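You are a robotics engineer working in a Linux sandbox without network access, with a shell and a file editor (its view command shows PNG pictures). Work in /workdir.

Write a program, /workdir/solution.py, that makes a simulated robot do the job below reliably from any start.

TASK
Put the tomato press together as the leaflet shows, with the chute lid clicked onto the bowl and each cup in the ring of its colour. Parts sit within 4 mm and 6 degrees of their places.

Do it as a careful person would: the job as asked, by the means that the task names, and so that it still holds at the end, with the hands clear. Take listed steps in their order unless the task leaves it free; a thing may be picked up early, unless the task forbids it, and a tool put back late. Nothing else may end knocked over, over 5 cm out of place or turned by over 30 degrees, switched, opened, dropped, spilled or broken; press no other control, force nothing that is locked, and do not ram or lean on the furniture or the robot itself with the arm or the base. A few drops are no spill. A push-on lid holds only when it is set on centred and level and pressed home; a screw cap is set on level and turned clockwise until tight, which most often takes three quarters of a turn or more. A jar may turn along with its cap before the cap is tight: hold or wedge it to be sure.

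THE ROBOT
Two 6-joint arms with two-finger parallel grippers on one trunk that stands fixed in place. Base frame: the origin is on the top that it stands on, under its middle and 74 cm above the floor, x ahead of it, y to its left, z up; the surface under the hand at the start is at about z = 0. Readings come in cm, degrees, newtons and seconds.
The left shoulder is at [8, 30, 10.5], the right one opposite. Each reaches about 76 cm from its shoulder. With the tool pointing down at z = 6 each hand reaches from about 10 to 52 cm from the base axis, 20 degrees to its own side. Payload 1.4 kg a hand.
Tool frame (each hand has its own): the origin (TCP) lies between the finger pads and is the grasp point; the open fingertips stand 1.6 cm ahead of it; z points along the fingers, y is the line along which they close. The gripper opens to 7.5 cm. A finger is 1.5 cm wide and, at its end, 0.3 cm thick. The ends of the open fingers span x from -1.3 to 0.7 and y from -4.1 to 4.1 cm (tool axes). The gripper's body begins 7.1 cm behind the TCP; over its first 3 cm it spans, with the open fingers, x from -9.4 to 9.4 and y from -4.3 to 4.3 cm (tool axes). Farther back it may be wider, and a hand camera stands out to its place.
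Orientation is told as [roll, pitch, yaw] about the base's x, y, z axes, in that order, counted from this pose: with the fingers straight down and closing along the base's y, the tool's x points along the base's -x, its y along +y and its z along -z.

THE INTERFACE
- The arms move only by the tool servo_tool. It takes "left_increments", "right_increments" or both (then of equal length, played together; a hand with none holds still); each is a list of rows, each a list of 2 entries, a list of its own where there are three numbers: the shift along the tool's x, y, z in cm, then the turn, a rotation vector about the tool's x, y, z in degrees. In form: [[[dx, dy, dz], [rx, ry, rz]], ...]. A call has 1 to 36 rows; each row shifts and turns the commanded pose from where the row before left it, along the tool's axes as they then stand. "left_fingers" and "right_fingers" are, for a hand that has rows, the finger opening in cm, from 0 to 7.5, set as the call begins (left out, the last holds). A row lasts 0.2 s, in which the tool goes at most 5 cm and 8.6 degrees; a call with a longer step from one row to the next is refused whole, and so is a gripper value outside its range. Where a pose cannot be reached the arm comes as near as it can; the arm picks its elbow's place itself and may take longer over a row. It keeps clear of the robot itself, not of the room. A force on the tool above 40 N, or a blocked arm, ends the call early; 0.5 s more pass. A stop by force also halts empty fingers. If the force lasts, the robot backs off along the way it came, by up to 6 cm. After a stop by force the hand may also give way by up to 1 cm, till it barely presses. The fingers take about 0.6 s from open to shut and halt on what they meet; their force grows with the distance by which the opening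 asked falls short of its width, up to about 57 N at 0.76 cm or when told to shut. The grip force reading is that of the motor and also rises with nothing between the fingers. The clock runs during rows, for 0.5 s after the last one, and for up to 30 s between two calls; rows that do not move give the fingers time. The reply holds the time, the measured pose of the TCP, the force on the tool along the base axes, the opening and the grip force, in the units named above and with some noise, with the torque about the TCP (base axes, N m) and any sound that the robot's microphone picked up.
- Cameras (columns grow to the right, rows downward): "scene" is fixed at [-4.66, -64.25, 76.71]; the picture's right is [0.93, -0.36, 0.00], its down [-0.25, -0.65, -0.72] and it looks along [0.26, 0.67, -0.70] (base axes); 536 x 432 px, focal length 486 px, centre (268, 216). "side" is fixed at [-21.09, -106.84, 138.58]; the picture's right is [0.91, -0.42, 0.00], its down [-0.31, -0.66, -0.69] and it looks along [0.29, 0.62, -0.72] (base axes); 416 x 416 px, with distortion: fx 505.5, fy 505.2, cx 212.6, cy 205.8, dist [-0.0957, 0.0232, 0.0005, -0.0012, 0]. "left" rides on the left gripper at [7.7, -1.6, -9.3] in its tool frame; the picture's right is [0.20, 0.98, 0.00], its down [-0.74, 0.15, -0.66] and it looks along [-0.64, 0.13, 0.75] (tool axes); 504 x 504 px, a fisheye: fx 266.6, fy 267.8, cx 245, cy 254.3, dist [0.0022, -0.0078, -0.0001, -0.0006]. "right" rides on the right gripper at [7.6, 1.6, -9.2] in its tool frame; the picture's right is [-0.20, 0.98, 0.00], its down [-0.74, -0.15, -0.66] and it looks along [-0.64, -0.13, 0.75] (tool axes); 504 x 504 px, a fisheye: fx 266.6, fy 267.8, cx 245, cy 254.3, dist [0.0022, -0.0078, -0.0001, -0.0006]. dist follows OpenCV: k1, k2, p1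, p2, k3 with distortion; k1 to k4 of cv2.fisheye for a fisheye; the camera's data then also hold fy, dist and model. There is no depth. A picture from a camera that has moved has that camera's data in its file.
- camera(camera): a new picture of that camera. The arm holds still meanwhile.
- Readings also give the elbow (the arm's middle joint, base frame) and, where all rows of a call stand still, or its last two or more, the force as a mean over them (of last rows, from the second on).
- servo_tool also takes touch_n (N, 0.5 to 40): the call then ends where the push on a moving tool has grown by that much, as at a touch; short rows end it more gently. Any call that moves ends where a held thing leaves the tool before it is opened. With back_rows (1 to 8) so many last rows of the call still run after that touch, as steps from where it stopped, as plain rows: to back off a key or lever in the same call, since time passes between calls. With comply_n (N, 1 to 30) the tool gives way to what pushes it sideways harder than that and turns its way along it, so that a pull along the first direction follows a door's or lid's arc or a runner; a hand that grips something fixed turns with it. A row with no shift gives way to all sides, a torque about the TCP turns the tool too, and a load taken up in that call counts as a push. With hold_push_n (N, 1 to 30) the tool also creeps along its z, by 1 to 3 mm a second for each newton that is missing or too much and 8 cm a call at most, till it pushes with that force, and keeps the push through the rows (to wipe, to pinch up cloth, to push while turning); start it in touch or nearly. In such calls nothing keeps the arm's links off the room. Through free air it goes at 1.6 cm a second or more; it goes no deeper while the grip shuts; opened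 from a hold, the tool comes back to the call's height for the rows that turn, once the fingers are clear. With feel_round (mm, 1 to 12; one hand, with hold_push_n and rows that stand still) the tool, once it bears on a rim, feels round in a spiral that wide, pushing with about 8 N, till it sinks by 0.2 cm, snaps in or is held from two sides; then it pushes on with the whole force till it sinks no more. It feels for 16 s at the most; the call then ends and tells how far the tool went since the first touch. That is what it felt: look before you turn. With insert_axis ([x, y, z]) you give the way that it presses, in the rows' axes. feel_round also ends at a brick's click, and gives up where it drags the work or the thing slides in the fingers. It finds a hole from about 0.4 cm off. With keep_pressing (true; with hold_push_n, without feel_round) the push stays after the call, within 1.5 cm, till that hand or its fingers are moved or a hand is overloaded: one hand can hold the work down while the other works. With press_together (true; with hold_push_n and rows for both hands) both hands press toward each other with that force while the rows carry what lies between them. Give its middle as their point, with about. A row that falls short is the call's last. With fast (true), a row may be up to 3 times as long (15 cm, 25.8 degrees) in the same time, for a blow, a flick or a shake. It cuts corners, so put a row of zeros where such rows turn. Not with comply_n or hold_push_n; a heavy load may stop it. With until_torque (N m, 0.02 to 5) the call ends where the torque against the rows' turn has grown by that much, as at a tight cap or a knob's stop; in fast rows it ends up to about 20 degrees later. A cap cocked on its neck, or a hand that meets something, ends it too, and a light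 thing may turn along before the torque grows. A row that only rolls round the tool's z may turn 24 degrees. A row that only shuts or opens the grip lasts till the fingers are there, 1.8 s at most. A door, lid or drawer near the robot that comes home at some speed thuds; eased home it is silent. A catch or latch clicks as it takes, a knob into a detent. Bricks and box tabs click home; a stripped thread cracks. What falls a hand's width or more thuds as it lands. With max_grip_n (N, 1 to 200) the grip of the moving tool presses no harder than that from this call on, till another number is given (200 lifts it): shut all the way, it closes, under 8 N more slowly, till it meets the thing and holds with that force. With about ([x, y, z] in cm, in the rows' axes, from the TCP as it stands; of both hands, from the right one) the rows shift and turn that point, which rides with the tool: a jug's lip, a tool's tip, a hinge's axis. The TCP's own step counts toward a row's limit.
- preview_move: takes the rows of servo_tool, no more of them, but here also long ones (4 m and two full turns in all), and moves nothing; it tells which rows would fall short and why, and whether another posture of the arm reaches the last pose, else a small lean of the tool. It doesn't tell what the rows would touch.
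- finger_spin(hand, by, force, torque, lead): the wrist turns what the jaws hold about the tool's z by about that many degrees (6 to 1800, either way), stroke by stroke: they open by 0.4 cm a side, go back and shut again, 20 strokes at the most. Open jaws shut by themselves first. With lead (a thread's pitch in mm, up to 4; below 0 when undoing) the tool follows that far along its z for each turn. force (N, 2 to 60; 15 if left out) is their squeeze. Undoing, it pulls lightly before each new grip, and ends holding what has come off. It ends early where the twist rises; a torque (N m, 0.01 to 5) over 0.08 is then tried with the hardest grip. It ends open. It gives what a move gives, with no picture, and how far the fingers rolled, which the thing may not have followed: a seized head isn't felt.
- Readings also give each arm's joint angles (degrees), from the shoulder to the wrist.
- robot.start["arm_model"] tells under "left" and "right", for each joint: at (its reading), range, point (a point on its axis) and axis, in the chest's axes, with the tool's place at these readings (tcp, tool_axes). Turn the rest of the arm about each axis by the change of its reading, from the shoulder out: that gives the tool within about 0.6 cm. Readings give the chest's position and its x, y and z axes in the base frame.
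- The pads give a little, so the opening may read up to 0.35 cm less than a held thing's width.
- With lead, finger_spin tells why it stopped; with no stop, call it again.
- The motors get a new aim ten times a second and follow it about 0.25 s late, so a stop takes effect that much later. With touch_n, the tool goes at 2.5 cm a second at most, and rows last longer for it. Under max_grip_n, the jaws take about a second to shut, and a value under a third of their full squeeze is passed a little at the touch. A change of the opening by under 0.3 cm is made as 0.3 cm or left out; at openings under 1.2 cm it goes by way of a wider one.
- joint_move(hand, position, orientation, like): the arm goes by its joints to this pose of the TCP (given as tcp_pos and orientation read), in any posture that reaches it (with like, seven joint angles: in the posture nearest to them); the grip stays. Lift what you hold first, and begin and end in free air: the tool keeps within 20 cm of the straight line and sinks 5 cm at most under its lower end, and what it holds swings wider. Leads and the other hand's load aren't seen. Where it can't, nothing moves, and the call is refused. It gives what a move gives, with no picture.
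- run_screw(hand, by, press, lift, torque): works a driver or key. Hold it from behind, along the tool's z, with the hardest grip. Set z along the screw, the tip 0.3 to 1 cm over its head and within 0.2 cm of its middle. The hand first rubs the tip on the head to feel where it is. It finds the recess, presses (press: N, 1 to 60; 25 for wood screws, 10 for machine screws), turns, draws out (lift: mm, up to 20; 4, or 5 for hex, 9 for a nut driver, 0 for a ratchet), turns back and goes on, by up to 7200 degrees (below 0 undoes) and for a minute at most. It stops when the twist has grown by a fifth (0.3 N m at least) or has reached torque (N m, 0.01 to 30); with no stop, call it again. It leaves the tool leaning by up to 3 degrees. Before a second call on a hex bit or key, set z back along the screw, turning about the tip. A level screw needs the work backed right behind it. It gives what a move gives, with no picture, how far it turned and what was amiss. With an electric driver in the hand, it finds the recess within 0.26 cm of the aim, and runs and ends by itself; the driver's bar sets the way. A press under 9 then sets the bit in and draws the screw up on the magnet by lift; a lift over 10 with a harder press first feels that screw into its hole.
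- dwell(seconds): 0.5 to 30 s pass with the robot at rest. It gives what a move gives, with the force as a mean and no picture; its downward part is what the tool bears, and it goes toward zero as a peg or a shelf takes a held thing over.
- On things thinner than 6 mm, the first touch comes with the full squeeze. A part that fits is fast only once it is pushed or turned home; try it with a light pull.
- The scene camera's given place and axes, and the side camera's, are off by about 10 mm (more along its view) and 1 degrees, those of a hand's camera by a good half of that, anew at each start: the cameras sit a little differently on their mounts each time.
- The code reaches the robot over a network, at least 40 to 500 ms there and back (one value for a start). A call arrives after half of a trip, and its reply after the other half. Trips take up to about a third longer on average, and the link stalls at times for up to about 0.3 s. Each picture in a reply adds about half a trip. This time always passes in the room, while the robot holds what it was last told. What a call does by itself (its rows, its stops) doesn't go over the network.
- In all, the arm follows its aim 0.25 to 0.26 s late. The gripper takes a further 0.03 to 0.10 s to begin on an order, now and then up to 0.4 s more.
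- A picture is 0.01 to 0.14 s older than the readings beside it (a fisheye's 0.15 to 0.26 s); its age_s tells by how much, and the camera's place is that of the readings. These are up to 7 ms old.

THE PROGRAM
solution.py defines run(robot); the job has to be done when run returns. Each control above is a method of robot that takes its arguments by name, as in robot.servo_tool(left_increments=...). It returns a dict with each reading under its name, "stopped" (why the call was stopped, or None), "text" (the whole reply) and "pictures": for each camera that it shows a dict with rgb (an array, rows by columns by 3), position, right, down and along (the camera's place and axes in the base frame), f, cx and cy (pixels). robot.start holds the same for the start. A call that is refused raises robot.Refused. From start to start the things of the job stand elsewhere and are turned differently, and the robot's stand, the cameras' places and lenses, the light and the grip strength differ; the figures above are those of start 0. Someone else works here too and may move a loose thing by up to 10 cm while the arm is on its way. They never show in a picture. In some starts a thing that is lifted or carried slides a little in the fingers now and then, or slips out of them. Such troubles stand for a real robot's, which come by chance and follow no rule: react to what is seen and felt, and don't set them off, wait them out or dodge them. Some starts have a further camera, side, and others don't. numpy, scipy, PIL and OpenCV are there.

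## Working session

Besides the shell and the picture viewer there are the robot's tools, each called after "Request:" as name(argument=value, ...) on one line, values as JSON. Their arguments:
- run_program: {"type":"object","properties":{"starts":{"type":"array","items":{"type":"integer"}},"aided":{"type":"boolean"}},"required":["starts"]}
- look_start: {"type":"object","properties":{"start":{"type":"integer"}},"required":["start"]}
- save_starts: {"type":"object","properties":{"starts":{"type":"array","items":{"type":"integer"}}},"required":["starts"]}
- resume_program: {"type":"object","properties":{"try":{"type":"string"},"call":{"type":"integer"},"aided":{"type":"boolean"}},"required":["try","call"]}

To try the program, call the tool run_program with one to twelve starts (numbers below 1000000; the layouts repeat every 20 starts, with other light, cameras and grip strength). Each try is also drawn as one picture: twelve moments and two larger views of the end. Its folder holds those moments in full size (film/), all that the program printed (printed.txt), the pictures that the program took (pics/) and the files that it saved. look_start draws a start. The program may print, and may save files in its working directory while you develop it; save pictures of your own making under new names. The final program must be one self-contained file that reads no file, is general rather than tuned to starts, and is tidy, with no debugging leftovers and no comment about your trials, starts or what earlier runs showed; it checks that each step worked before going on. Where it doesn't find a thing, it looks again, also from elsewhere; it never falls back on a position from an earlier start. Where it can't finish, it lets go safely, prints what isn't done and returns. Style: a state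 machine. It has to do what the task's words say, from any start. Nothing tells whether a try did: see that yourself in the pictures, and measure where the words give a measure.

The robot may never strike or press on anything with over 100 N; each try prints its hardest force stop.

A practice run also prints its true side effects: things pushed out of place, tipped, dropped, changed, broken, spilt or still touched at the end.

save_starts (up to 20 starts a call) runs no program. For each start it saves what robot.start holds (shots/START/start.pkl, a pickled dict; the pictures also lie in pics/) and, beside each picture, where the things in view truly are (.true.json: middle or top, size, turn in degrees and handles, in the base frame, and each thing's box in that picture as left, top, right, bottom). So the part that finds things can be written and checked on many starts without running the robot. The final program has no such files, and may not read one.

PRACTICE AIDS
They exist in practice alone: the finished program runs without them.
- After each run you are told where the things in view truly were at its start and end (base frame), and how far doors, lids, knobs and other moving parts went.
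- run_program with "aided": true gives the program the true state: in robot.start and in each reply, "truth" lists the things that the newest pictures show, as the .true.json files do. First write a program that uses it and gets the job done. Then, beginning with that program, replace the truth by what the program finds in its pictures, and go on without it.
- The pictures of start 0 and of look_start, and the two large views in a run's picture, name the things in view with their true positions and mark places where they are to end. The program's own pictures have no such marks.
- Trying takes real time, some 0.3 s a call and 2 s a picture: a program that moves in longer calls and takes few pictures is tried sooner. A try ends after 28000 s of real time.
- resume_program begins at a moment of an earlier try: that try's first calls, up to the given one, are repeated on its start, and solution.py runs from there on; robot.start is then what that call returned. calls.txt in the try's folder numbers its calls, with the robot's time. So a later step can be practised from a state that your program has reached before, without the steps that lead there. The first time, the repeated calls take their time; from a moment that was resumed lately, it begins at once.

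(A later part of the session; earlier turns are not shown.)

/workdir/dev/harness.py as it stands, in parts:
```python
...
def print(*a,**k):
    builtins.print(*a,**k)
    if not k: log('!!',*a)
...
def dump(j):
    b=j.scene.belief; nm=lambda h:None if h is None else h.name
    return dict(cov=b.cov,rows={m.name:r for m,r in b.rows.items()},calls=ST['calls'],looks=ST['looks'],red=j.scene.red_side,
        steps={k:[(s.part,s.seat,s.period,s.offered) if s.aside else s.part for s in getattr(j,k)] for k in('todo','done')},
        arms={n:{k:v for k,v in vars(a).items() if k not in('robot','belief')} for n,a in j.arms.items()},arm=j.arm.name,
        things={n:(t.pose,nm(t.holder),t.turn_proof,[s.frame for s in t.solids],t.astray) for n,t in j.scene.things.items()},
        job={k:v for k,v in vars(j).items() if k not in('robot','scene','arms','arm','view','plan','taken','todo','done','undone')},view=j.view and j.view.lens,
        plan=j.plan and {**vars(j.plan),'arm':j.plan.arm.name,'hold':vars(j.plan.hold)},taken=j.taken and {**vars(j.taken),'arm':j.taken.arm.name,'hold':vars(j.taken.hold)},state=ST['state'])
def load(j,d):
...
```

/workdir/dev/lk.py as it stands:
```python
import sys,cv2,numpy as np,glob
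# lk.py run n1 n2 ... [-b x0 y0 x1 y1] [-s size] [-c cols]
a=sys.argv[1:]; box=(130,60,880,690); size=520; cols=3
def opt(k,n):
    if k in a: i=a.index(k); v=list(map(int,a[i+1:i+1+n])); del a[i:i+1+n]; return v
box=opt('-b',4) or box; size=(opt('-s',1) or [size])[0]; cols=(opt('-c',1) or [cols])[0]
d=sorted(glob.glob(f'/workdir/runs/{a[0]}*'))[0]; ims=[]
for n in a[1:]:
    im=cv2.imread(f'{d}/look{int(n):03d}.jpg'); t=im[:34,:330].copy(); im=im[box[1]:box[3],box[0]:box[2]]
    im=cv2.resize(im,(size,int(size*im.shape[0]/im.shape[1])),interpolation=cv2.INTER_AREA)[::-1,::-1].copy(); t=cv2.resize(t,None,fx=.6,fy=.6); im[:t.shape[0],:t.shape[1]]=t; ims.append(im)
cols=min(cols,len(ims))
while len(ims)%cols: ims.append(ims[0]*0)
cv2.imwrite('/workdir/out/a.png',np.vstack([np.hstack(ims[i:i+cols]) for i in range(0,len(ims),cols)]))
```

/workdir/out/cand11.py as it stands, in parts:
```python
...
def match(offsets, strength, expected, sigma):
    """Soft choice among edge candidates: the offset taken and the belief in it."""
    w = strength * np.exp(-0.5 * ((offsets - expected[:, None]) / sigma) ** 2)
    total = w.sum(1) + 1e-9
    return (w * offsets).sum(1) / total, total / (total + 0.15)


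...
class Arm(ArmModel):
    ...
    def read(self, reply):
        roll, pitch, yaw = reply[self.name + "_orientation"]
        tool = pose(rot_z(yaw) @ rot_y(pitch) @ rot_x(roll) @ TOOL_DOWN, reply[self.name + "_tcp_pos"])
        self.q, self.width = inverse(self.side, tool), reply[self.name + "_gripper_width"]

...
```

```bash
cd /workdir && cat src/e_kin.py && cat src/d_parts.py
```

```text
# ---------------------------------------------------------------- arm kinematics, for arrays of postures

SIDES = {"left": 1, "right": -1}
LOW = np.array([-110.0, -33, 26, -85, 12, -116])
HIGH = np.array([125.0, 100, 142, 86, 168, 116])
JOINT_AXES = (2, 1, 1, 1, 0, 2)
JOINT_ZEROS = np.array([0, 0, 90, 90, 90, 0])
UPPER_ARM, FOREARM, WRIST = 26.4, (24.5, 0, 6), 7.4
WRIST_TO_TOOL = pose(TOOL_DOWN, (-4.4, 0, -16.63))
HAND_MIDDLE = (-4.4, 0, -11)


def spin(axis, degrees):
    """Poses that turn about the x, y or z axis by these angles."""
    a = np.radians(degrees)
    M = np.broadcast_to(np.eye(4), np.shape(a) + (4, 4)).copy()
    i, j = (axis + 1) % 3, (axis + 2) % 3
    M[..., i, i] = M[..., j, j] = np.cos(a)
    M[..., j, i], M[..., i, j] = np.sin(a), -np.sin(a)
    return M


def joint_signs(side):
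    return np.array([-side, 1, 1, 1, side, side])


def link_frames(side, q):
    """The frame after each of the six joints, and last that of the tool."""
    links = ((6, 30 * side, 10.5), (2, 0, 0), (0, 0, UPPER_ARM), FOREARM, (0, 0, -WRIST), (0, 0, 0))
    angles, M, frames = (np.asarray(q, float) - JOINT_ZEROS) * joint_signs(side), np.eye(4), []
    for k, link in enumerate(links):
        M = M @ shift(*link) @ spin(JOINT_AXES[k], angles[..., k])
        frames.append(M)
    return frames + [M @ WRIST_TO_TOOL]


def forward(side, q):
    return link_frames(side, q)[-1]


def inverse(side, M):
    """Joint angles for these tool poses; the elbow is stretched out where they lie too far."""
    M = M @ inv(WRIST_TO_TOOL)
    x, y, z = np.moveaxis(M[..., :3, 3] - [6, 30 * side, 10.5], -1, 0)
    swing = np.arctan2(y, x)
    R = spin(2, -np.degrees(swing)) @ M
    pitch, roll = np.arctan2(R[..., 0, 2], R[..., 2, 2]), np.arctan2(R[..., 1, 0], R[..., 1, 1])
    lean = np.arcsin(np.clip(-R[..., 1, 2], -1, 1))
    r, z = np.hypot(x, y) - 2 + WRIST * np.sin(pitch), z + WRIST * np.cos(pitch)
    length, crook = math.hypot(FOREARM[0], FOREARM[2]), math.atan2(FOREARM[2], FOREARM[0])
    bend = np.arccos(np.clip((r * r + z * z - UPPER_ARM ** 2 - length ** 2) / (2 * UPPER_ARM * length), -1, 1))
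    shoulder = np.arctan2(r, z) - np.arctan2(length * np.sin(bend), UPPER_ARM + length * np.cos(bend))
    elbow = bend + crook - np.pi / 2
    angles = np.stack([swing, shoulder, elbow, pitch - shoulder - elbow, lean, roll], -1)
    return np.degrees(angles) * joint_signs(side) + JOINT_ZEROS


def leeway(q):
    """Degrees to the nearest joint limit."""
    return np.minimum(q - LOW, HIGH - q).min(-1)


def jacobian(side, q):
    """The tool's nudge for a degree of each joint."""
    *frames, tool = link_frames(side, q)
    return np.array([carried(F, tool)[:, 3 + k] for F, k in zip(frames, JOINT_AXES)]).T * joint_signs(side)


def weight_pull(side, q, point=HAND_MIDDLE):
    """The lever by which a weight at this point of the tool turns each joint."""
    *frames, tool = link_frames(side, q)
    weight_at = (tool @ np.r_[point, 1])[..., :3]
    return np.stack([(np.cross(weight_at - F[..., :3, 3], -UP) * F[..., :3, k]).sum(-1)
                     for F, k in zip(frames, JOINT_AXES)], -1) * joint_signs(side)


def gripper_balls(side, width):
    """Balls (x, y, z, radius) in tool axes that stand for the fingers, the gripper's body and its camera."""
    levels = np.array([[(x, width / 2 + y, z) for x in np.linspace(*xs, 3) for y in ys] for xs, ys, z in FINGER])
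    finger = np.concatenate([np.linspace(levels[0], levels[1], 7)[:-1], np.linspace(levels[1], levels[2], 8),
                             [levels[2] + [0, 0.2, -1.5]]]).reshape(-1, 3)
    fingers = np.c_[np.r_[finger, finger * [1, -1, 1]], np.zeros(2 * len(finger))]
    body = [(x, y, -8.2, 1.7) for x in (-7.7, -4.4, -1.2) for y in (-3, 0, 3)]
    body += [(-9.1, y, z, 0.4) for y in (-4, -2, 0, 2, 4) for z in (-6.9, -9.7)]
    motor = [(-4.4, 0, z, 3.5) for z in (-11.5, -15)]
    camera = [(7.7, -1.6 * side, -9.6, 2.3), (5, -side, -11, 1.6), (2, -side / 2, -12, 1.6)]
    return np.r_[fingers, body, motor, camera]


LINK_BALLS = {1: [(0, 0, z, 4.2) for z in (0, 7, 14, 21, 26.4)],
              2: [(x, 0, 6, 4.2) for x in (5, 11.5, 18, 24.5)],
              4: [(0, 0, 0, 4.4), (0, 0, 4, 4.4)]}


def placed(M, balls):
    """The balls for each of the poses M."""
    balls = np.asarray(balls, float)
    centres = balls[:, :3] @ M[..., :3, :3].swapaxes(-1, -2) + M[..., None, :3, 3]
    return np.concatenate([centres, np.broadcast_to(balls[:, 3:], centres.shape[:-1] + (1,))], -1)
# ---------------------------------------------------------------- the things of the job
# Each has its origin in the middle of its foot. The base has its own on the shaft's axis, y toward the posts.

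RING = np.array([5.77, -9.43, 1.26])
TRAYS = ("green tray", "white tray")
CAGE_WALL = Lathe([(4.58, 0), (4.97, 0), (4.97, 6.38), (4.58, 6.38)])


def base_shape():
    housing = [(0, 1.26), (6.49, 1.26), (5.92, 8.86), (5.55, 9.9), (1.38, 9.9), (1.38, 11.5), (1.18, 11.72),
               (0.63, 11.72), (0.63, 14.34), (0.27, 15.0), (0, 15.0)]
    solids = [Lathe(housing, soft=(2, 5, 6)),
              prism([(x, y - 3.0) for x, y in rounded(10.55, 11.05, 3.14, 4)], (0.45, 1.26))]
    for s in (-1, 1):
        solids += [disc(r, pose(None, RING * [s, 1, 1])) for r in (3.9, 3.49, 3.23)]
        solids.append(box((0.74 * s, 1.69 * s), (5.93, 7.59), (9.92, 11.68)))
    return solids + [box((-1.7, 1.7), (5.5, 7.6), (1.26, 9.9), drawn=False)]


def cup_shape():
    return [Lathe([(0, 0), (2.88, 0), (3.03, 0.15), (3.36, 7.0), (3.16, 7.0), (2.86, 0.33), (0, 0.33)], soft=(1, 2))]


def bowl_shape():
    wall = [(1.46, 0), (5.27, 0), (5.5, 0.23), (5.5, 6.2), (5.15, 6.2), (5.15, 0.5), (1.46, 0.5)]
    spouts = [Lathe([(0, 0), (0.66, 0), (0.66, 3.73), (0, 3.73)],
                    pose(rot_z(a)) @ pose(rot_y(100.3), (5.4, 0, 1.75)), soft=(1,)) for a in (-122, -58)]
    return [Lathe(wall, soft=(1, 2)), *spouts, box((-0.55, 0.55), (5.45, 7.2), (0.2, 1.5))]


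def seal_shape():
    return [Lathe([(1.55, 0), (2.22, 0), (2.2, 0.8), (1.99, 1.15), (1.45, 1.15), (1.45, 0.3)], soft=(2, 5))]


def cage_shape():
    rings = [Lathe([(4.58, 5.56), (4.97, 5.56), (4.97, 6.38), (4.58, 6.38)]),
             Lathe([(3.97, 0), (5.07, 0), (5.07, 0.47), (3.97, 0.47)])]
    return rings + [box((4.56, 4.89), (-0.38, 0.38), (0.47, 5.56), pose(rot_z(a))) for a in range(0, 360, 60)]


def sieve_shape():
    return [Lathe([(2.47, 0), (3.08, 0), (3.08, 0.42), (3.41, 0.42), (4.38, 6.65), (4.43, 6.65), (4.43, 7.6),
                   (4.01, 7.6), (4.01, 6.65), (3.08, 0.43), (2.47, 0.43)], soft=(4, 5))]


def auger_shape():
    core = [(0, 0), (2.55, 0), (2.55, 2.89), (1.68, 4.62), (0.76, 4.99), (0.76, 7.27), (0.63, 7.4), (0, 7.4)]
    flights = [Rib(helix([(2.57, 0.46), (2.57, 3.16), (2.01, 4.22)], a, a + 468), 0.285) for a in (0, 180)]
    return [Lathe(core, soft=(2, 5)), *flights]


def lid_shape():
    return [Lathe([(5.53, 0), (5.8, 0), (5.78, 3.03), (5.46, 3.45), (2.43, 3.45), (2.43, 8.5), (2.03, 8.5),
                   (2.03, 3.1), (5.53, 2.8)], hard=(2, 3))]


def funnel_shape():
    return [Lathe([(2.55, 0), (2.85, 0), (2.85, 1.33), (5.38, 3.6), (4.98, 3.6), (2.81, 1.58), (2.12, 1.58),
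                   (2.12, 1.28), (2.55, 1.28)])]


def pusher_shape():
    return [Lathe([(0, 0), (1.62, 0), (1.92, 0.3), (1.92, 4.59), (2.53, 4.59), (2.53, 4.99), (1.28, 4.99),
                   (1.28, 7.66), (1.04, 7.9), (0, 7.9)], soft=(1, 2, 7, 8))]


def tray_shape():
    outer, inner = rounded(15.5, 15.0, 1.6, 1), rounded(15.05, 14.55, 1.3, 1)
    rim = [prism([outer[k - 1], outer[k], inner[k], inner[k - 1]], (0.2, 1.2)) for k in range(len(outer))]
    return rim + [box((-14.6, 14.6), (-14.1, 14.1), (0, 0.3), drawn=False)]


@functools.lru_cache(64)
def finger_shape(width):
    """The gripper in tool axes at this opening; only the fingers' long edges and tips are drawn."""
    solids = [box((-9, 0.1), (-4.6, 4.6), (-20, -6.3), drawn=False)]
    for s in (-1, 1):
        tip, kink, knee = ([(x, s * (width / 2 + y), z) for x in xs for y in ys] for xs, ys, z in FINGER)
        for piece in (Hull(tip + kink), Hull(kink + knee)):
            piece.keep_edges((np.abs(piece.tangents[:, 2]) > 0.1) | (piece.points[:, 2] > 1))
            solids.append(piece)
        solids.append(box((-6, 0.7), (s * (width / 2 + 0.2), s * (width / 2 + 2.3)), (-7.5, -4.86), drawn=False))
    return solids


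FINGER = (((0.48, -0.74), (0, 0.25), 1.6), ((0.65, -3.12), (0.07, 0.64), -1.25), ((0.7, -6.0), (0.23, 2.09), -4.85))
```

```bash
cd /workdir && python - <<'E'
import glob,re
for r in sorted(glob.glob('runs/0[12]*_start*/log.txt')):
    L=open(r).read().split('\n'); part=None; out=[]
    for l in L:
        m=re.match(r'(\w+) #\d+ (.*) \d+s',l)
        if m: st,part=m.groups()
        if part=='cage' and l.startswith('  plan'): w=l.split(); out.append(f'{st[0:2]}:{w[3]}/{w[5]}')
        if part=='cage' and l.startswith('!!'): out.append('!!')
    if out: print(r[5:-8],' '.join(out))
E
```

```text
011_start2 ch:30/1.1
013_start2 ch:30/1.1 re:30/1.1 ca:30/1.1
014_start0 ch:30/1.1 re:30/1.1 ca:30/1.1
014_start1 ch:30/1.1 re:30/1.1 ca:30/1.1
014_start10 ch:30/1.1 re:30/1.1 ca:30/1.1
014_start16 ch:30/1.1 re:30/1.1 ca:30/1.1
014_start3 ch:30/1.1 re:30/1.1 ca:30/1.1
014_start4 ch:30/1.1 re:30/1.1 ca:30/1.1
014_start5 ch:20/1.1 re:20/1.1 ca:20/1.1
014_start7 ch:30/1.1 re:30/1.1 ca:30/1.1
015_start11 ch:30/1.1 re:30/1.1 ca:30/1.1
015_start12 ch:30/1.1 re:30/1.1 ca:30/1.1
015_start13 ch:30/1.1 re:30/1.1 ca:30/1.1
015_start14 ch:30/1.1 re:30/1.1 ca:30/1.1
015_start15 ch:30/1.1 re:30/1.1 ca:30/1.1
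015_start17 ch:30/1.1 re:30/1.1 ca:30/1.1
015_start18 ch:30/1.1 re:30/1.1 ca:30/1.1
015_start19 ch:30/1.1 re:30/1.1 ca:30/1.1
015_start25 ch:20/1.1 re:20/1.1 ca:20/1.1
015_start6 ch:30/1.1 re:30/1.1 ca:30/1.1
015_start8 ch:30/1.1 re:30/1.1 ca:30/1.1
015_start9 ch:30/1.1 re:30/1.1 !! ch:30/1.1 re:30/1.1 ca:30/1.1
017_start0 ch:30/0.0 re:30/0.0 !!
017_start11 ch:30/0.0 re:30/0.0 !!
017_start12 ch:30/0.0 re:30/0.0 !!
017_start13 ch:30/0.0 re:30/0.0 !! re:30/0.0 !! re:30/0.0 !! re:30/0.0 !! re:30/0.0 !! ch:30/0.0 re:30/0.0 !! ca:30/0.0 ca:30/0.0 !! ch:40/0.0 re:40/0.0 ca:40/0.0
017_start2 ch:30/0.0 re:30/0.0 !!
017_start7 ch:30/0.0 re:30/0.0 !!
019_start18 ch:30/1.1 re:30/1.1 ca:30/1.1
019_start19 ch:30/1.1 re:30/1.1 ca:30/1.1
019_start21 ch:30/1.1 re:30/1.1 ca:30/1.1
019_start25 ch:20/1.1 re:20/1.1 ca:20/1.1
019_start7 ch:30/1.1 re:30/1.1 ca:30/1.1
019_start9 ch:30/1.1 re:30/1.1 ca:30/1.1
021_start0 ch:30/1.1 re:30/1.1 ca:30/1.1
021_start16 ch:30/1.1 re:30/1.1 !! !! ch:30/1.1 re:30/1.1 ca:30/1.1
021_start3 ch:30/1.1 re:30/1.1 !! !! ch:30/1.1 re:30/1.1 ca:30/1.1
021_start6 ch:30/1.1 re:30/1.1 ca:30/1.1
021_start9 ch:30/1.1 re:30/1.1 ca:30/1.1
022_start26 ch:30/1.1 re:30/1.1 ca:30/1.1
022_start27 ch:30/1.1 re:30/1.1 ca:30/1.1
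022_start28 ch:30/1.1 re:30/1.1 ca:30/1.1
022_start29 ch:30/1.1 re:30/1.1 ca:30/1.1
022_start30 ch:30/1.1 re:30/1.1 ca:30/1.1
022_start31 ch:30/1.1 re:30/1.1 ca:30/1.1
022_start32 ch:30/1.1 re:30/1.1 ca:30/1.1
022_start33 ch:30/1.1 re:30/1.1 ca:30/1.1
022_start34 ch:30/1.1 re:30/1.1 ca:30/1.1
022_start35 ch:30/1.1 re:30/1.1 ca:30/1.1
022_start36 ch:30/1.1 re:30/1.1 ca:30/1.1
022_start37 ch:30/1.1 re:30/1.1 ca:30/1.1
023_start0 ch:30/1.1 re:30/1.1 !! !! ch:30/1.1 re:30/1.1 ca:30/1.1
023_start10 ch:30/1.1 re:30/1.1 !! !! ch:30/1.1 re:30/1.1 ca:30/1.1
023_start12 ch:30/1.1 re:30/1.1 !! !! ch:30/1.1 re:30/1.1 ca:30/1.1
023_start14 ch:30/1.1 re:30/1.1 ca:30/1.1
023_start5 ch:20/1.1 re:20/1.1 !! !! ch:20/1.1 re:20/1.1 ca:20/1.1
023_start8 ch:30/1.1 re:30/1.1 !! !! ch:30/1.1 re:30/1.1 ca:30/1.1
024_start38 ch:30/1.1 re:30/1.1 ca:30/1.1
024_start39 ch:30/1.1 re:30/1.1 ca:30/1.1
024_start41 ch:30/1.1 re:30/1.1 ca:30/1.1
024_start42 ch:30/1.1 re:30/1.1 ca:30/1.1
024_start43 ch:30/1.1 re:30/1.1 ca:30/1.1
024_start44 ch:30/1.1 re:30/1.1 ca:30/1.1
024_start45 ch:20/1.1 re:20/1.1 ca:20/1.1
024_start48 ch:30/1.1 re:30/1.1 ca:30/1.1
024_start52 ch:30/1.1 re:30/1.1 ca:30/1.1
024_start53 ch:30/1.1 re:30/1.1 ca:30/1.1
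024_start56 ch:30/1.1 re:30/1.1 ca:30/1.1
```

```bash
cd /workdir && sed -n '273,345p' runs/037_start69/log.txt | cut -c1-230; cat dev/off.py
```

```text
release #168 cage 793s
    ## servo_tool {'left_fingers': 1.2000000000000002} left hand out of reach, approached as far as the arm can: row 1 (row 1: the arm can't take that pose from this posture; short by 0.0 cm and 3.0 degrees)
    fingers 1.20 -> 1.18 0.2
    move#171 l n8 err -0.15 0.43 -1.99 dq 7.1 F [-4.8, 1.1, -3.2] w 1.18 push 0.0
check #171 cage 807s
  look39#172 l True cage 0.73/347 d0.25 a0.3; base 0.72/123 d0.21 a0.3; bowl 0.73/162 d0.17 a0.1; seal 0.56/20 d0.03 a0.1
     off seat 0.08 -0.03 0.01 tilt 0.2 yaw -118.3
tick_off #172 cage 810s
choose #172 sieve 810s
  plan left tilt 30 drop 1.1 cost 8.3
reach #172 sieve 812s
    move#174 l n37 err -0.10 0.85 -1.46 dq 5.4 F [4.6, 1.0, 1.5] w 2.27
  look40#176 l True sieve 0.84/215 d0.37 a0.4
  plan left tilt 30 drop 1.1 cost 8.5
grasp #176 sieve 833s
    move#177 l n3 err -0.05 -0.04 -0.04 dq 0.1 F [-1.0, 0.4, 2.8] w 2.27
  look41#178 l True sieve 0.83/206 d0.40 a0.6
    move#179 l n3 err -0.03 0.10 0.05 dq 0.4 F [0.5, -0.9, 2.0] w 2.27
    move#180 l n5 err 0.05 -0.02 -0.01 dq 0.3 F [-0.3, 0.9, 2.5] w 2.27 push 0.0
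    fingers 0.00 -> 0.38 58.5
    move#182 l n7 err 0.06 0.02 -0.04 dq 0.2 F [-0.8, 1.0, -4.3] w 0.38
  look42#183 l True sieve 0.69/199 d0.14 a1.2
     inhand 0.06 0.29 -0.12 1.88 0.40 0.28 | off seat -39.85 -13.36 -6.99 tilt 1.7 yaw -28.2
carry #183 sieve 852s
    move#185 l n47 err -0.16 0.07 -0.05 dq 0.4 F [4.5, -3.1, 5.0] w 0.38
  look43#186 l True sieve 0.70/199 d0.08 a0.3; red cup 0.55/52 d0.05 a0.1; base 0.57/77 d0.17 a0.0; bowl 0.45/167 d0.14 a0.4 MISS; cage 0.32/220 d0.15 a0.3 MISS; seal 0.18/50 d0.09 a0.1 MISS; seal 0.18/50 d0.09 a0.1 MISS
     inhand 0.07 0.33 -0.12 2.08 0.41 0.28 | off seat -0.11 -0.20 8.11 tilt 0.3 yaw -170.0
  plan left tilt 30 drop 1.1 cost 8.5
enter #186 sieve 878s
    move#187 l n3 err -0.01 -0.03 -0.04 dq 0.1 F [4.3, -3.7, 4.4] w 0.38
    move#188 l n8 err -0.43 0.35 0.52 dq 1.3 F [2.1, -1.4, 4.7] w 0.38
  look44#189 l True sieve 0.63/147 d0.04 a0.1; red cup 0.64/97 d0.17 a0.2; base 0.69/75 d0.07 a0.4; bowl 0.35/186 d0.13 a0.4 MISS; cage 0.22/126 d0.09 a0.1 MISS; cage 0.22/126 d0.09 a0.1 MISS
     inhand 0.07 0.34 -0.12 2.11 0.41 0.28 | off seat -0.28 -0.46 2.43 tilt 0.2 yaw -170.0
    move#190 l n3 err -0.37 0.24 0.58 dq 1.1 F [-3.3, -0.2, 6.6] w 0.38
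    move#191 l n3 err -0.38 0.17 0.49 dq 0.9 F [-4.3, 2.5, 6.9] w 0.38
    move#192 l n3 err -0.33 0.16 0.45 dq 1.0 F [-6.4, 2.5, 6.3] w 0.38
    move#193 l n2 err -0.33 0.05 0.44 dq 0.8 F [-5.3, 1.3, 7.7] w 0.42
    move#194 l n2 err -0.30 -0.00 0.43 dq 0.6 F [-6.1, 0.8, 10.4] w 0.42
    move#195 l n2 err -0.27 -0.06 0.40 dq 0.6 F [-4.8, 1.8, 9.9] w 0.42
    move#196 l n2 err -0.24 -0.09 0.37 dq 0.5 F [-5.8, 2.4, 8.4] w 0.42
    move#197 l n2 err -0.18 -0.09 0.36 dq 0.4 F [-6.6, 0.7, 8.3] w 0.42
lower #197 sieve 934s
    move#198 l n4 err -0.15 -0.20 0.84 dq 0.9 F [-5.7, 0.6, 12.9] w 0.42 push 0
    move#199 l n4 err -0.16 -0.22 0.73 dq 0.7 F [-7.5, 0.7, 13.6] w 0.45 push 3
feel #199 sieve 944s
    move#200 l n8 err -0.16 -0.23 0.40 dq 0.4 F [-8.3, 1.6, 7.9] w 0.42 push 3
    move#201 l n8 err -0.27 -0.27 0.41 dq 0.7 F [-8.1, 0.9, 9.0] w 0.42 push 3
    move#202 l n8 err -0.28 -0.26 0.45 dq 0.6 F [-4.2, -1.7, 12.2] w 0.42 push 3
    move#203 l n9 err -0.32 -0.21 0.47 dq 0.7 F [-4.9, -2.6, 10.6] w 0.42 push 3
!! sieve: it doesn't go onto its seat
recover #203 sieve 973s
    move#204 l n13 err 0.60 -0.42 -1.46 dq 1.6 F [-4.6, 2.7, -7.5] w 0.38 push 0.0
  look45#206 l True sieve 0.73/201 d0.52 a3.3; red cup 0.57/45 d0.20 a0.3; base 0.54/72 d0.09 a0.2; bowl 0.39/164 d0.12 a0.2 MISS; cage 0.33/218 d0.09 a0.7 MISS; seal 0.26/56 d0.08 a0.2 MISS; cage 0.54/309 d2.10 a5.2; seal 0.23/50
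     inhand 0.47 0.67 -0.09 4.16 -2.21 0.24 | off seat 0.12 0.01 7.22 tilt 4.3 yaw -170.7
carry #206 sieve 988s
    move#207 l n5 err 0.09 -0.08 0.15 dq 0.6 F [0.1, -0.6, -4.2] w 0.38
  look46#208 l True sieve 0.75/201 d0.04 a0.2; bowl 0.49/109 d0.28 a0.4 MISS; cage 0.58/320 d0.17 a2.4; seal 0.20/58 d0.15 a0.1 MISS; seal 0.20/58 d0.15 a0.1 MISS
     inhand 0.45 0.66 -0.09 4.14 -2.12 0.22 | off seat -0.00 0.14 10.95 tilt 0.5 yaw -179.8
  plan left tilt 30 drop 0.7 cost 8.5
enter #208 sieve 1001s
    move#209 l n3 err 0.00 -0.03 -0.06 dq 0.1 F [4.7, -2.3, 4.4] w 0.38
    move#210 l n11 err -0.44 0.31 0.40 dq 1.3 F [1.5, -1.2, 4.6] w 0.38
  look47#211 l True sieve 0.64/142 d0.03 a0.1; red cup 0.67/101 d0.15 a0.1; base 0.72/99 d0.10 a0.4; bowl 0.37/171 d0.09 a0.5 MISS; cage 0.21/279 d0.21 a0.7 MISS; cage 0.53/233 d0.18 a5.3 MISS
     inhand 0.46 0.67 -0.09 4.15 -2.16 0.19 | off seat -0.37 -0.37 2.35 tilt 0.5 yaw -179.9
    move#212 l n3 err -0.37 0.27 0.46 dq 1.0 F [-6.1, 2.6, 4.3] w 0.38
    move#213 l n3 err -0.34 0.19 0.37 dq 0.8 F [-6.6, 3.0, 2.9] w 0.38
    move#214 l n2 err -0.31 0.14 0.34 dq 0.7 F [-6.4, 3.4, 2.7] w 0.38
    move#215 l n2 err -0.26 0.07 0.31 dq 0.6 F [-6.8, 2.5, 7.5] w 0.42
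    move#216 l n2 err -0.22 0.04 0.32 dq 0.5 F [-6.0, 2.2, 8.9] w 0.42
    move#217 l n2 err -0.18 0.01 0.30 dq 0.4 F [-7.0, 0.7, 9.8] w 0.42
    move#218 l n2 err -0.16 -0.01 0.30 dq 0.4 F [-5.6, 0.2, 8.8] w 0.42
    move#219 l n2 err -0.13 -0.02 0.29 dq 0.4 F [-5.1, 3.6, 6.8] w 0.42
lower #219 sieve 1047s
# offline: load a dumped state
import os,sys; os.makedirs('/tmp/off',exist_ok=True); _cwd=os.getcwd(); os.chdir('/tmp/off')
exec(open('/workdir/dev/harness.py').read()); os.chdir(_cwd)
class Fake:
    def __init__(s): s.start=start(0)
def job(run,name):
    d=pickle.load(open(sorted(glob.glob(f"/workdir/runs/{run}*/state{name}*"),key=len)[0],'rb')); j=Job(Fake()); load(j,d); return j
def pic(run,n):
    f=glob.glob(f'/workdir/runs/{run}*/pics/{n:03d}_*.png')[0]; d=json.load(open(f[:-4]+'.json')); d['rgb']=cv2.imread(f)[:,:,::-1]; return d
def shot(run,call):
    d=min(glob.glob(f"/workdir/runs/{run}*"),key=len); cams=[int(l.split()[0]) for l in open(d+'/calls.txt') if 'camera' in l]
    fs=[f for f in sorted(glob.glob(d+'/pics/*.png')) if not os.path.basename(f).startswith('000')]
    f=fs[len(fs)-len(cams)+cams.index(call)]; p=json.load(open(f[:-4]+'.json')); p['rgb']=cv2.imread(f)[:,:,::-1]; return p
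def relook(j,run,call):
    p=shot(run,call); a=j.arm; a.q=inverse(a.side,camera_pose(p)@inv(a.drawn_mount)); a.loosen(); j.view=View(p); return j.view
```

```bash
cd /workdir && export OMP_NUM_THREADS=1 OPENBLAS_NUM_THREADS=1 && python dev/lk.py 037_start69 39 40 41 42 43 44 -s 520 -c 3
```

```text
(no output)
```

View /workdir/out/a.png

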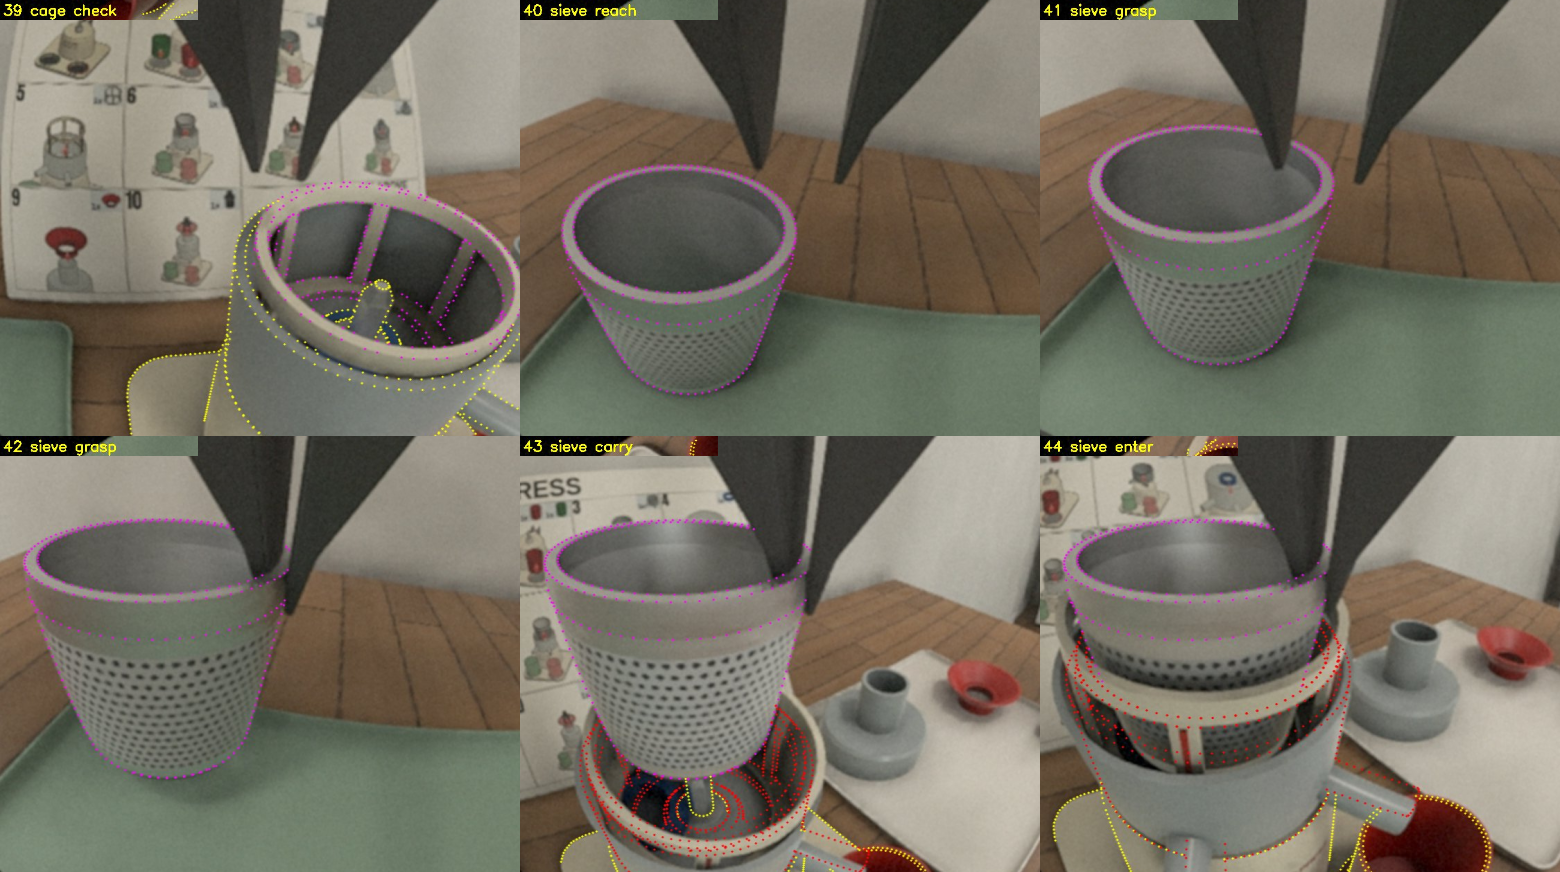

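```bash
cd /workdir && grep -n -A4 "out of reach" runs/0[0-3]*/log.txt | grep -v "inhand\|look[0-9]" | cut -c1-250 | head -70; python - <<'E'
import json,numpy as np
for l in open('/workdir/runs/037_start69/lags.jsonl'):
    d=json.loads(l)
    if 165<=d['c']<=177: print(d['c'],np.round(d['q'],1),'lag',np.round(d['lag'],1),'short',np.round(d['short'],1))
E
```

```text
runs/011_start2/log.txt:153:    ## servo_tool {} right hand out of reach, approached as far as the arm can: row 24 (row 24: joint 4 at its end (1 is at the shoulder); short by 1.7 cm and 3.0 degrees)
runs/011_start2/log.txt-154-    move#195 r n28 err 2.38 -4.62 -0.45 dq 18.1 F [-6.6, -1.3, -7.2] w 4.83 
--
runs/014_start1/log.txt:451:    ## servo_tool {'right_fingers': 3.3600000000000003} right hand out of reach, approached as far as the arm can: row 1 (row 1: the arm can't take that pose from this posture; short by 0.0 cm and 3.0 degrees)
runs/014_start1/log.txt-452-    fingers 3.36 -> 3.36 0.0
runs/014_start1/log.txt-453-    move#240 r n7 err 0.14 0.03 1.20 dq 6.0 F [-5.3, -5.2, -6.2] w 3.36 push 0
runs/014_start1/log.txt-454-check #240 pusher 671s
--
runs/014_start1/log.txt:461:    ## servo_tool {} right hand out of reach, approached as far as the arm can: row 17 (row 17: joint 4 at its end (1 is at the shoulder); short by 0.5 cm and 1.0 degrees)
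runs/014_start1/log.txt:462:!! the arm was stopped: out of reach
runs/014_start1/log.txt-463-recover #242  676s
runs/014_start1/log.txt-464-    move#243 r n4 err 0.63 0.76 -0.35 dq 2.9 F [-1.3, -0.4, -5.5] w 3.36 push 0
runs/014_start1/log.txt-466-choose #244  678s
--
runs/015_start18/log.txt:137:    ## servo_tool {'left_fingers': 1.2000000000000002} left hand out of reach, approached as far as the arm can: row 1 (row 1: the arm can't take that pose from this posture; short by 0.0 cm and 3.0 degrees)
runs/015_start18/log.txt-138-    fingers 1.20 -> 1.22 0.1
runs/015_start18/log.txt-139-    move#77 l n8 err 0.52 -0.18 1.08 dq 3.5 F [-4.5, 1.5, -4.6] w 1.22 push 0
runs/015_start18/log.txt-140-check #77 bowl 449s
--
runs/015_start18/log.txt:190:    ## servo_tool {} left hand out of reach, approached as far as the arm can: row 5 (row 5: joint 4 at its end (1 is at the shoulder); short by 0.6 cm and 0.0 degrees)
runs/015_start18/log.txt:191:!! seal: the arm was stopped: out of reach
runs/015_start18/log.txt-192-recover #104 seal 561s
runs/015_start18/log.txt-193-    move#105 l n4 err 1.54 0.08 -0.60 dq 4.2 F [-7.1, 1.6, -6.4] w 5.29 push 0
runs/015_start18/log.txt-195-     off seat 0.00 0.00 0.00 tilt 0.0 yaw 10.5
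--
runs/015_start25/log.txt:311:    ## servo_tool {} left hand out of reach, approached as far as the arm can: row 2 (row 2: the arm would meet the other arm; short by 0.3 cm and 1.0 degrees)
runs/015_start25/log.txt:312:!! auger: the arm was stopped: out of reach
runs/015_start25/log.txt-313-recover #156 auger 813s
runs/015_start25/log.txt-314-    move#157 l n4 err -0.04 0.15 -0.47 dq 3.2 F [-0.9, 12.0, -3.6] w 3.52 push 0
runs/015_start25/log.txt-315-    find auger True 15.95 -24.09 0.02
--
runs/015_start25/log.txt:333:    ## servo_tool {} left hand out of reach, approached as far as the arm can: row 3 (row 3: the arm would meet the other arm; short by 0.5 cm and 0.0 degrees)
runs/015_start25/log.txt:334:!! auger: the arm was stopped: out of reach
runs/015_start25/log.txt-335-recover #168 auger 841s
runs/015_start25/log.txt-336-    move#169 l n4 err 0.02 -0.23 -0.22 dq 1.6 F [-0.2, 6.1, -2.3] w 3.52 push 0
runs/015_start25/log.txt-338-     truth 36.90 -21.52 3.70 [0.0, 7.4] tilt 0 yaw -154.0 | est 37.57 -21.02 3.80 yaw 27
--
runs/019_start19/log.txt:321:    ## servo_tool {} right hand out of reach, approached as far as the arm can: row 2 (row 2: the arm would meet the robot's body; short by 0.5 cm and 1.0 degrees)
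runs/019_start19/log.txt:322:!! auger: the arm was stopped: out of reach
runs/019_start19/log.txt-323-recover #163 auger aside 932s
runs/019_start19/log.txt-324-    move#164 r n5 err -0.24 -0.09 -0.36 dq 1.1 F [-2.3, -0.6, -3.6] w 3.56
runs/019_start19/log.txt-326-     truth 35.23 -22.50 3.70 [0.0, 7.4] tilt 0 yaw -24.0 | est 35.37 -22.21 3.65 yaw 157
--
runs/019_start21/log.txt:295:    ## servo_tool {} right hand out of reach, approached as far as the arm can: row 2 (row 2: the arm would meet the robot's body; short by 0.3 cm and 0.0 degrees)
runs/019_start21/log.txt:296:!! auger: the arm was stopped: out of reach
runs/019_start21/log.txt-297-recover #153 auger aside 867s
runs/019_start21/log.txt-298-    move#154 r n5 err -0.18 0.02 -0.37 dq 1.0 F [-0.4, 0.2, -2.7] w 3.55
runs/019_start21/log.txt-300-     truth 38.95 -20.86 3.70 [0.0, 7.4] tilt 0 yaw -114.0 | est 39.11 -20.57 3.65 yaw 65
--
runs/024_start39/log.txt:583:    ## servo_tool {'right_fingers': 3.3600000000000003} right hand out of reach, approached as far as the arm can: row 1 (row 1: the arm can't take that pose from this posture; short by 0.0 cm and 3.0 degrees)
runs/024_start39/log.txt-584-    fingers 3.36 -> 3.36 0.0
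runs/024_start39/log.txt-585-    move#308 r n7 err -0.11 -0.30 -2.23 dq 7.7 F [-4.0, -4.7, -5.9] w 3.36 push 0.0
runs/024_start39/log.txt-586-check #308 pusher 1308s
--
runs/024_start44/log.txt:144:    ## servo_tool {'left_fingers': 1.2000000000000002} left hand out of reach, approached as far as the arm can: row 1 (row 1: the arm can't take that pose from this posture; short by 0.0 cm and 3.0 degrees)
runs/024_start44/log.txt-145-    fingers 1.20 -> 1.25 0.1
runs/024_start44/log.txt-146-    move#83 l n8 err 0.39 -0.35 0.96 dq 3.7 F [-4.1, 1.8, -3.9] w 1.25 push 0.0
runs/024_start44/log.txt-147-check #83 bowl 366s
--
runs/024_start53/log.txt:145:    ## servo_tool {'left_fingers': 1.2000000000000002} left hand out of reach, approached as far as the arm can: row 1 (row 1: the arm can't take that pose from this posture; short by 0.0 cm and 3.0 degrees)
runs/024_start53/log.txt-146-    fingers 1.20 -> 1.23 0.0
runs/024_start53/log.txt-147-    move#84 l n7 err 0.42 -0.42 0.96 dq 3.9 F [-3.8, 2.9, -4.9] w 1.23 push 0.0
runs/024_start53/log.txt-148-check #84 bowl 403s
--
runs/037_start69/log.txt:274:    ## servo_tool {'left_fingers': 1.2000000000000002} left hand out of reach, approached as far as the arm can: row 1 (row 1: the arm can't take that pose from this posture; short by 0.0 cm and 3.0 degrees)
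runs/037_start69/log.txt-275-    fingers 1.20 -> 1.18 0.2
runs/037_start69/log.txt-276-    move#171 l n8 err -0.15 0.43 -1.99 dq 7.1 F [-4.8, 1.1, -3.2] w 1.18 push 0.0
runs/037_start69/log.txt-277-check #171 cage 807s
165 [29.1  2.9 79.  64.9 92.8  2.4] lag [-0.2 -1.1  0.5 -1.  -0.4  0.4] short [-0.1  0.1 -0.   0.2 -0.1 -0. ]
166 [29.1  1.8 84.2 60.8 92.8  2.3] lag [-0.2 -1.3  0.7 -1.1 -0.5 -0.1] short [-0.  -0.2  0.2  0.1 -0.   0.1]
167 [29.2 -0.6 96.3 50.9 92.8  2.4] lag [-0.2 -0.8  1.  -1.6 -0.1  0.3] short [-0.1  0.3  0.5 -0.4 -0.  -0.1]
168 [29.1 -0.3 96.7 50.8 92.7  2.4] lag [-0.4  1.5  1.4  0.1  0.4 -0.7] short [-0.  -0.   0.1 -0.3  0.1 -0. ]
171 [28.7  0.3 87.7 59.  91.6  2.2] lag [ 0.5  3.2 -8.   5.7  0.3  0.1] short [ 0.6  2.2 -7.1  4.9  0.4  0.3]
174 [-37.2 -14.3 120.3  52.9 116.3  51.5] lag [ 1.3 -0.5 -3.2  4.8  1.1  2.1] short [ 1.6  0.2 -3.8  5.4  0.3  1.6]
177 [-35.  -14.3 121.9  53.3 116.9  53.4] lag [ 0.3  0.6  0.6 -0.9  0.8  0.5] short [-0.   0.  -0.1 -0.1 -0.  -0.1]
```

```bash
cd /workdir && sed -n '166,172p' runs/037_start69/calls.txt | cut -c1-200 && cat > solution.py <<'E'
import json
def run(robot):
    mode=json.load(open('/workdir/dev/exp.json'))
    def show(r):
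        print(r['left_tcp_pos'],r['left_orientation'],r['left_gripper_width'],[l[:150] for l in r['text'].split('\n') if 'reach' in l])
    show(robot.start)
    for rows,f in mode:
        show(robot.servo_tool(left_increments=rows,**({'left_fingers':f} if f else {})))
E
python - <<'E'
import json
Z=[[0,0,0],[0,0,0]]
json.dump([[[Z],1.2],[[Z],1.2],[[[[0.5,0,-0.866],[0,0,0]]]*5+[Z,Z],0]],open('/workdir/dev/exp.json','w'))
E
```

```text
166 415.3 s servo_tool
167 418.9 s servo_tool
168 420.3 s servo_tool
169 422.3 s servo_tool
170 423.1 s servo_tool
171 425.6 s servo_tool
172 425.8 s camera
```

Request:
resume_program(try="037_start69", call=168)

```text
start 69: the program ran to its end; ended at 425 s after 3 calls; force stops 0; side effects: press wiper is still touched; press bowl is still touched; picture: runs/038_start69/film.png
truly, at the start (base frame, cm): tomato press base middle [33.2, 8.8, 7.5], turned -86.0 degrees; green skin cup middle [27.5, -10.7, 3.9], turned 22.0 degrees; red sauce cup middle [25.9, -20.6, 3.9], turned -90.0 degrees; press bowl middle [36.2, 46.1, 3.5], turned -85.0 degrees; shaft seal middle [25.7, 27.3, 1.0], turned 31.0 degrees; wiper cage middle [38.4, 30.6, 3.6], turned -85.0 degrees; sieve basket middle [20.9, 48.5, 4.2], turned -16.0 degrees; press auger middle [23.4, -31.9, 4.1], turned -58.0 degrees; feed funnel middle [36.2, -30.3, 2.2], turned 87.0 degrees; tomato pusher middle [22.0, 36.0, 4.4], turned -85.0 degrees; chute lid middle [41.2, -13.2, 4.7], turned -90.0 degrees; white drying tray middle [34.4, -20.6, 0.6], turned -90.0 degrees; green drying tray middle [30.7, 38.4, 0.6], turned -85.0 degrees; press leaflet middle [60.4, 10.5, 13.3], turned -86.0 degrees
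truly, at the end (base frame, cm): tomato press base middle [33.2, 8.8, 7.5], turned -86.0 degrees; green skin cup middle [26.4, 14.2, 4.0], turned 30.0 degrees; red sauce cup middle [27.3, 2.7, 4.0], turned -95.0 degrees; press bowl middle [34.4, 9.7, 14.4], turned -84.0 degrees; shaft seal middle [35.7, 9.2, 12.7], turned 124.0 degrees; wiper cage middle [34.6, 9.7, 15.1], turned -82.0 degrees; sieve basket middle [20.9, 48.5, 4.2], turned -16.0 degrees; press auger middle [23.4, -31.9, 4.1], turned -58.0 degrees; feed funnel middle [36.2, -30.3, 2.2], turned 87.0 degrees; tomato pusher middle [22.0, 36.0, 4.4], turned -85.0 degrees; chute lid middle [41.2, -13.2, 4.7], turned -90.0 degrees; press leaflet middle [60.4, 10.5, 13.3], turned -86.0 degrees; green drying tray middle [30.7, 38.4, 0.6], turned -85.0 degrees; white drying tray middle [34.4, -20.6, 0.6], turned -90.0 degrees
[37.91, 12.92, 17.58] [1.2, -32.9, -26.3] 0.38 []
[37.74, 12.57, 17.67] [0.2, -33.1, -26.3] 1.18 ["left hand out of reach, approached as far as the arm can: row 1 (row 1: the arm can't take that pose from this posture; short by 0.0 cm and 3.0 degree"]
[37.74, 12.57, 17.67] [0.2, -33.1, -26.3] 1.18 []
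[34.87, 13.97, 18.7] [-0.5, -36.1, -26.1] 1.18 []
```

```bash
cd /workdir && python - <<'E'
import json
Z=[[0,0,0],[0,0,0]]
json.dump([[[Z],0],[[[[0,0,0.002],[0,0.01,0]]],0],[[Z,Z],0],[[[[0,0,0.002],[0,0.01,0]]],1.2],[[Z,Z],1.6],[[Z],1.2]],open('/workdir/dev/exp.json','w'))
E
sed -n '140,147p' runs/024_start53/log.txt | cut -c1-200;  sed -n '578,586p' runs/024_start39/log.txt | cut -c1-200
```

```text
    move#79 l n2 err -0.00 -0.08 0.05 dq 0.2 F [4.1, -1.3, 0.2] w 0.33
lower #79 bowl 390s
    move#80 l n6 err -0.04 0.16 0.00 dq 0.4 F [4.8, -2.4, 1.4] w 0.33 push 0
    move#81 l n3 err -0.11 0.00 0.11 dq 0.6 F [5.9, -1.9, 1.7] w 0.33 push 0
release #81 bowl 397s
    ## servo_tool {'left_fingers': 1.2000000000000002} left hand out of reach, approached as far as the arm can: row 1 (row 1: the arm can't take that pose from this posture; short by 0.0 cm and 3.0 d
    fingers 1.20 -> 1.23 0.0
    move#84 l n7 err 0.42 -0.42 0.96 dq 3.9 F [-3.8, 2.9, -4.9] w 1.23 push 0.0
    move#302 r n6 err 0.03 -0.06 0.47 dq 0.7 F [4.1, 4.8, 5.4] w 2.46 push 0
    move#303 r n3 err -0.08 -0.09 -0.69 dq 0.8 F [-0.1, 0.2, 0.5] w 2.46 push 3
    move#304 r n8 err 0.03 -0.09 0.34 dq 0.6 F [4.3, 4.8, 2.8] w 2.46 push 0
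    move#305 r n2 err -0.13 -0.06 -0.46 dq 0.4 F [1.2, 1.2, 4.7] w 2.46 push 3
release #305 pusher 1297s
    ## servo_tool {'right_fingers': 3.3600000000000003} right hand out of reach, approached as far as the arm can: row 1 (row 1: the arm can't take that pose from this posture; short by 0.0 cm and 3.0
    fingers 3.36 -> 3.36 0.0
    move#308 r n7 err -0.11 -0.30 -2.23 dq 7.7 F [-4.0, -4.7, -5.9] w 3.36 push 0.0
check #308 pusher 1308s
```

Request:
resume_program(try="037_start69", call=168)

```text
start 69: the program ran to its end; ended at 428 s after 6 calls; force stops 0; side effects: press wiper is still touched; press bowl is still touched; picture: runs/039_start69/film.png
truly, at the start (base frame, cm): tomato press base middle [33.2, 8.8, 7.5], turned -86.0 degrees; green skin cup middle [27.5, -10.7, 3.9], turned 22.0 degrees; red sauce cup middle [25.9, -20.6, 3.9], turned -90.0 degrees; press bowl middle [36.2, 46.1, 3.5], turned -85.0 degrees; shaft seal middle [25.7, 27.3, 1.0], turned 31.0 degrees; wiper cage middle [38.4, 30.6, 3.6], turned -85.0 degrees; sieve basket middle [20.9, 48.5, 4.2], turned -16.0 degrees; press auger middle [23.4, -31.9, 4.1], turned -58.0 degrees; feed funnel middle [36.2, -30.3, 2.2], turned 87.0 degrees; tomato pusher middle [22.0, 36.0, 4.4], turned -85.0 degrees; chute lid middle [41.2, -13.2, 4.7], turned -90.0 degrees; white drying tray middle [34.4, -20.6, 0.6], turned -90.0 degrees; green drying tray middle [30.7, 38.4, 0.6], turned -85.0 degrees; press leaflet middle [60.4, 10.5, 13.3], turned -86.0 degrees
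truly, at the end (base frame, cm): tomato press base middle [33.2, 8.8, 7.5], turned -86.0 degrees; green skin cup middle [26.4, 14.2, 4.0], turned 30.0 degrees; red sauce cup middle [27.3, 2.7, 4.0], turned -95.0 degrees; press bowl middle [35.9, 9.0, 13.1], turned -88.0 degrees; shaft seal middle [36.2, 9.0, 11.1], turned 119.0 degrees; wiper cage middle [36.3, 8.9, 13.8], turned -87.0 degrees; sieve basket middle [20.9, 48.5, 4.2], turned -16.0 degrees; press auger middle [23.4, -31.9, 4.1], turned -58.0 degrees; feed funnel middle [36.2, -30.3, 2.2], turned 87.0 degrees; tomato pusher middle [22.0, 36.0, 4.4], turned -85.0 degrees; chute lid middle [41.2, -13.2, 4.7], turned -90.0 degrees; press leaflet middle [60.4, 10.5, 13.3], turned -86.0 degrees; green drying tray middle [30.7, 38.4, 0.6], turned -85.0 degrees; white drying tray middle [34.4, -20.6, 0.6], turned -90.0 degrees
[37.91, 12.92, 17.58] [1.2, -32.9, -26.3] 0.38 []
[37.92, 12.92, 17.58] [1.2, -32.9, -26.3] 0.38 []
[37.92, 12.92, 17.58] [1.2, -32.9, -26.3] 0.38 []
[37.92, 12.91, 17.58] [1.2, -32.9, -26.3] 0.38 []
[37.76, 12.6, 17.58] [0.3, -32.9, -26.3] 1.18 []
[37.7, 12.5, 17.58] [0.0, -32.9, -26.3] 1.54 []
[37.72, 12.55, 17.57] [0.2, -32.9, -26.3] 1.22 []
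```

```bash
cd /workdir && python - <<'E'
import json
Z=[[0,0,0],[0,0,0]]; U=[[0,0,-0.002],[0,0,0]]; D=[[0,0,0.002],[0,0,0]]
json.dump([[[U,D,U,D],1.2],[[[[0.5,0,-0.866],[0,0,0]]]*5+[Z,Z],0]],open('/workdir/dev/exp.json','w'))
E
```

```text
(no output)
```

Request:
resume_program(try="024_start53", call=81)

```text
start 53: the program ran to its end; ended at 195 s after 2 calls; force stops 0; side effects: none; picture: runs/040_start53/film.png
truly, at the start (base frame, cm): tomato press base middle [32.0, 8.5, 7.5], turned -87.0 degrees; green skin cup middle [24.1, -13.2, 3.9], turned -81.0 degrees; red sauce cup middle [25.7, -23.1, 3.9], turned -81.0 degrees; press bowl middle [36.4, 48.3, 3.5], turned -87.0 degrees; shaft seal middle [22.4, 30.3, 1.0], turned -87.0 degrees; wiper cage middle [33.2, 30.8, 3.6], turned -123.0 degrees; sieve basket middle [21.0, 52.0, 4.2], turned -2.0 degrees; press auger middle [25.1, -35.5, 4.1], turned -171.0 degrees; feed funnel middle [38.6, -28.3, 2.2], turned -65.0 degrees; tomato pusher middle [20.3, 37.6, 4.4], turned 137.0 degrees; chute lid middle [39.7, -13.4, 4.7], turned -81.0 degrees; white drying tray middle [34.1, -21.8, 0.6], turned -81.0 degrees; green drying tray middle [30.7, 40.8, 0.6], turned -87.0 degrees; press leaflet middle [60.1, 15.8, 13.3], turned -90.0 degrees
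truly, at the end (base frame, cm): tomato press base middle [32.0, 8.5, 7.5], turned -87.0 degrees; green skin cup middle [25.4, 13.9, 4.0], turned -57.0 degrees; red sauce cup middle [26.0, 2.5, 4.0], turned -102.0 degrees; press bowl middle [34.7, 8.6, 13.1], turned -88.0 degrees; shaft seal middle [22.4, 30.3, 1.0], turned -87.0 degrees; wiper cage middle [33.2, 30.8, 3.6], turned -123.0 degrees; sieve basket middle [21.0, 52.0, 4.2], turned -2.0 degrees; press auger middle [25.1, -35.6, 4.1], turned -171.0 degrees; feed funnel middle [38.6, -28.3, 2.2], turned -65.0 degrees; tomato pusher middle [20.3, 37.6, 4.4], turned 137.0 degrees; chute lid middle [39.7, -13.4, 4.7], turned -81.0 degrees; press leaflet middle [60.1, 15.8, 13.3], turned -90.0 degrees; green drying tray middle [30.7, 40.8, 0.6], turned -87.0 degrees; white drying tray middle [34.1, -21.8, 0.6], turned -81.0 degrees
[38.17, 13.1, 15.36] [0.9, -29.2, -37.3] 0.33 []
[38.18, 13.15, 15.32] [0.9, -29.0, -37.3] 1.23 ["left hand out of reach, approached as far as the arm can: row 1 (row 1: the arm can't take that pose from this posture; short by 0.0 cm and 3.0 degree"]
[35.19, 14.93, 18.25] [0.8, -28.4, -37.0] 1.23 []
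```

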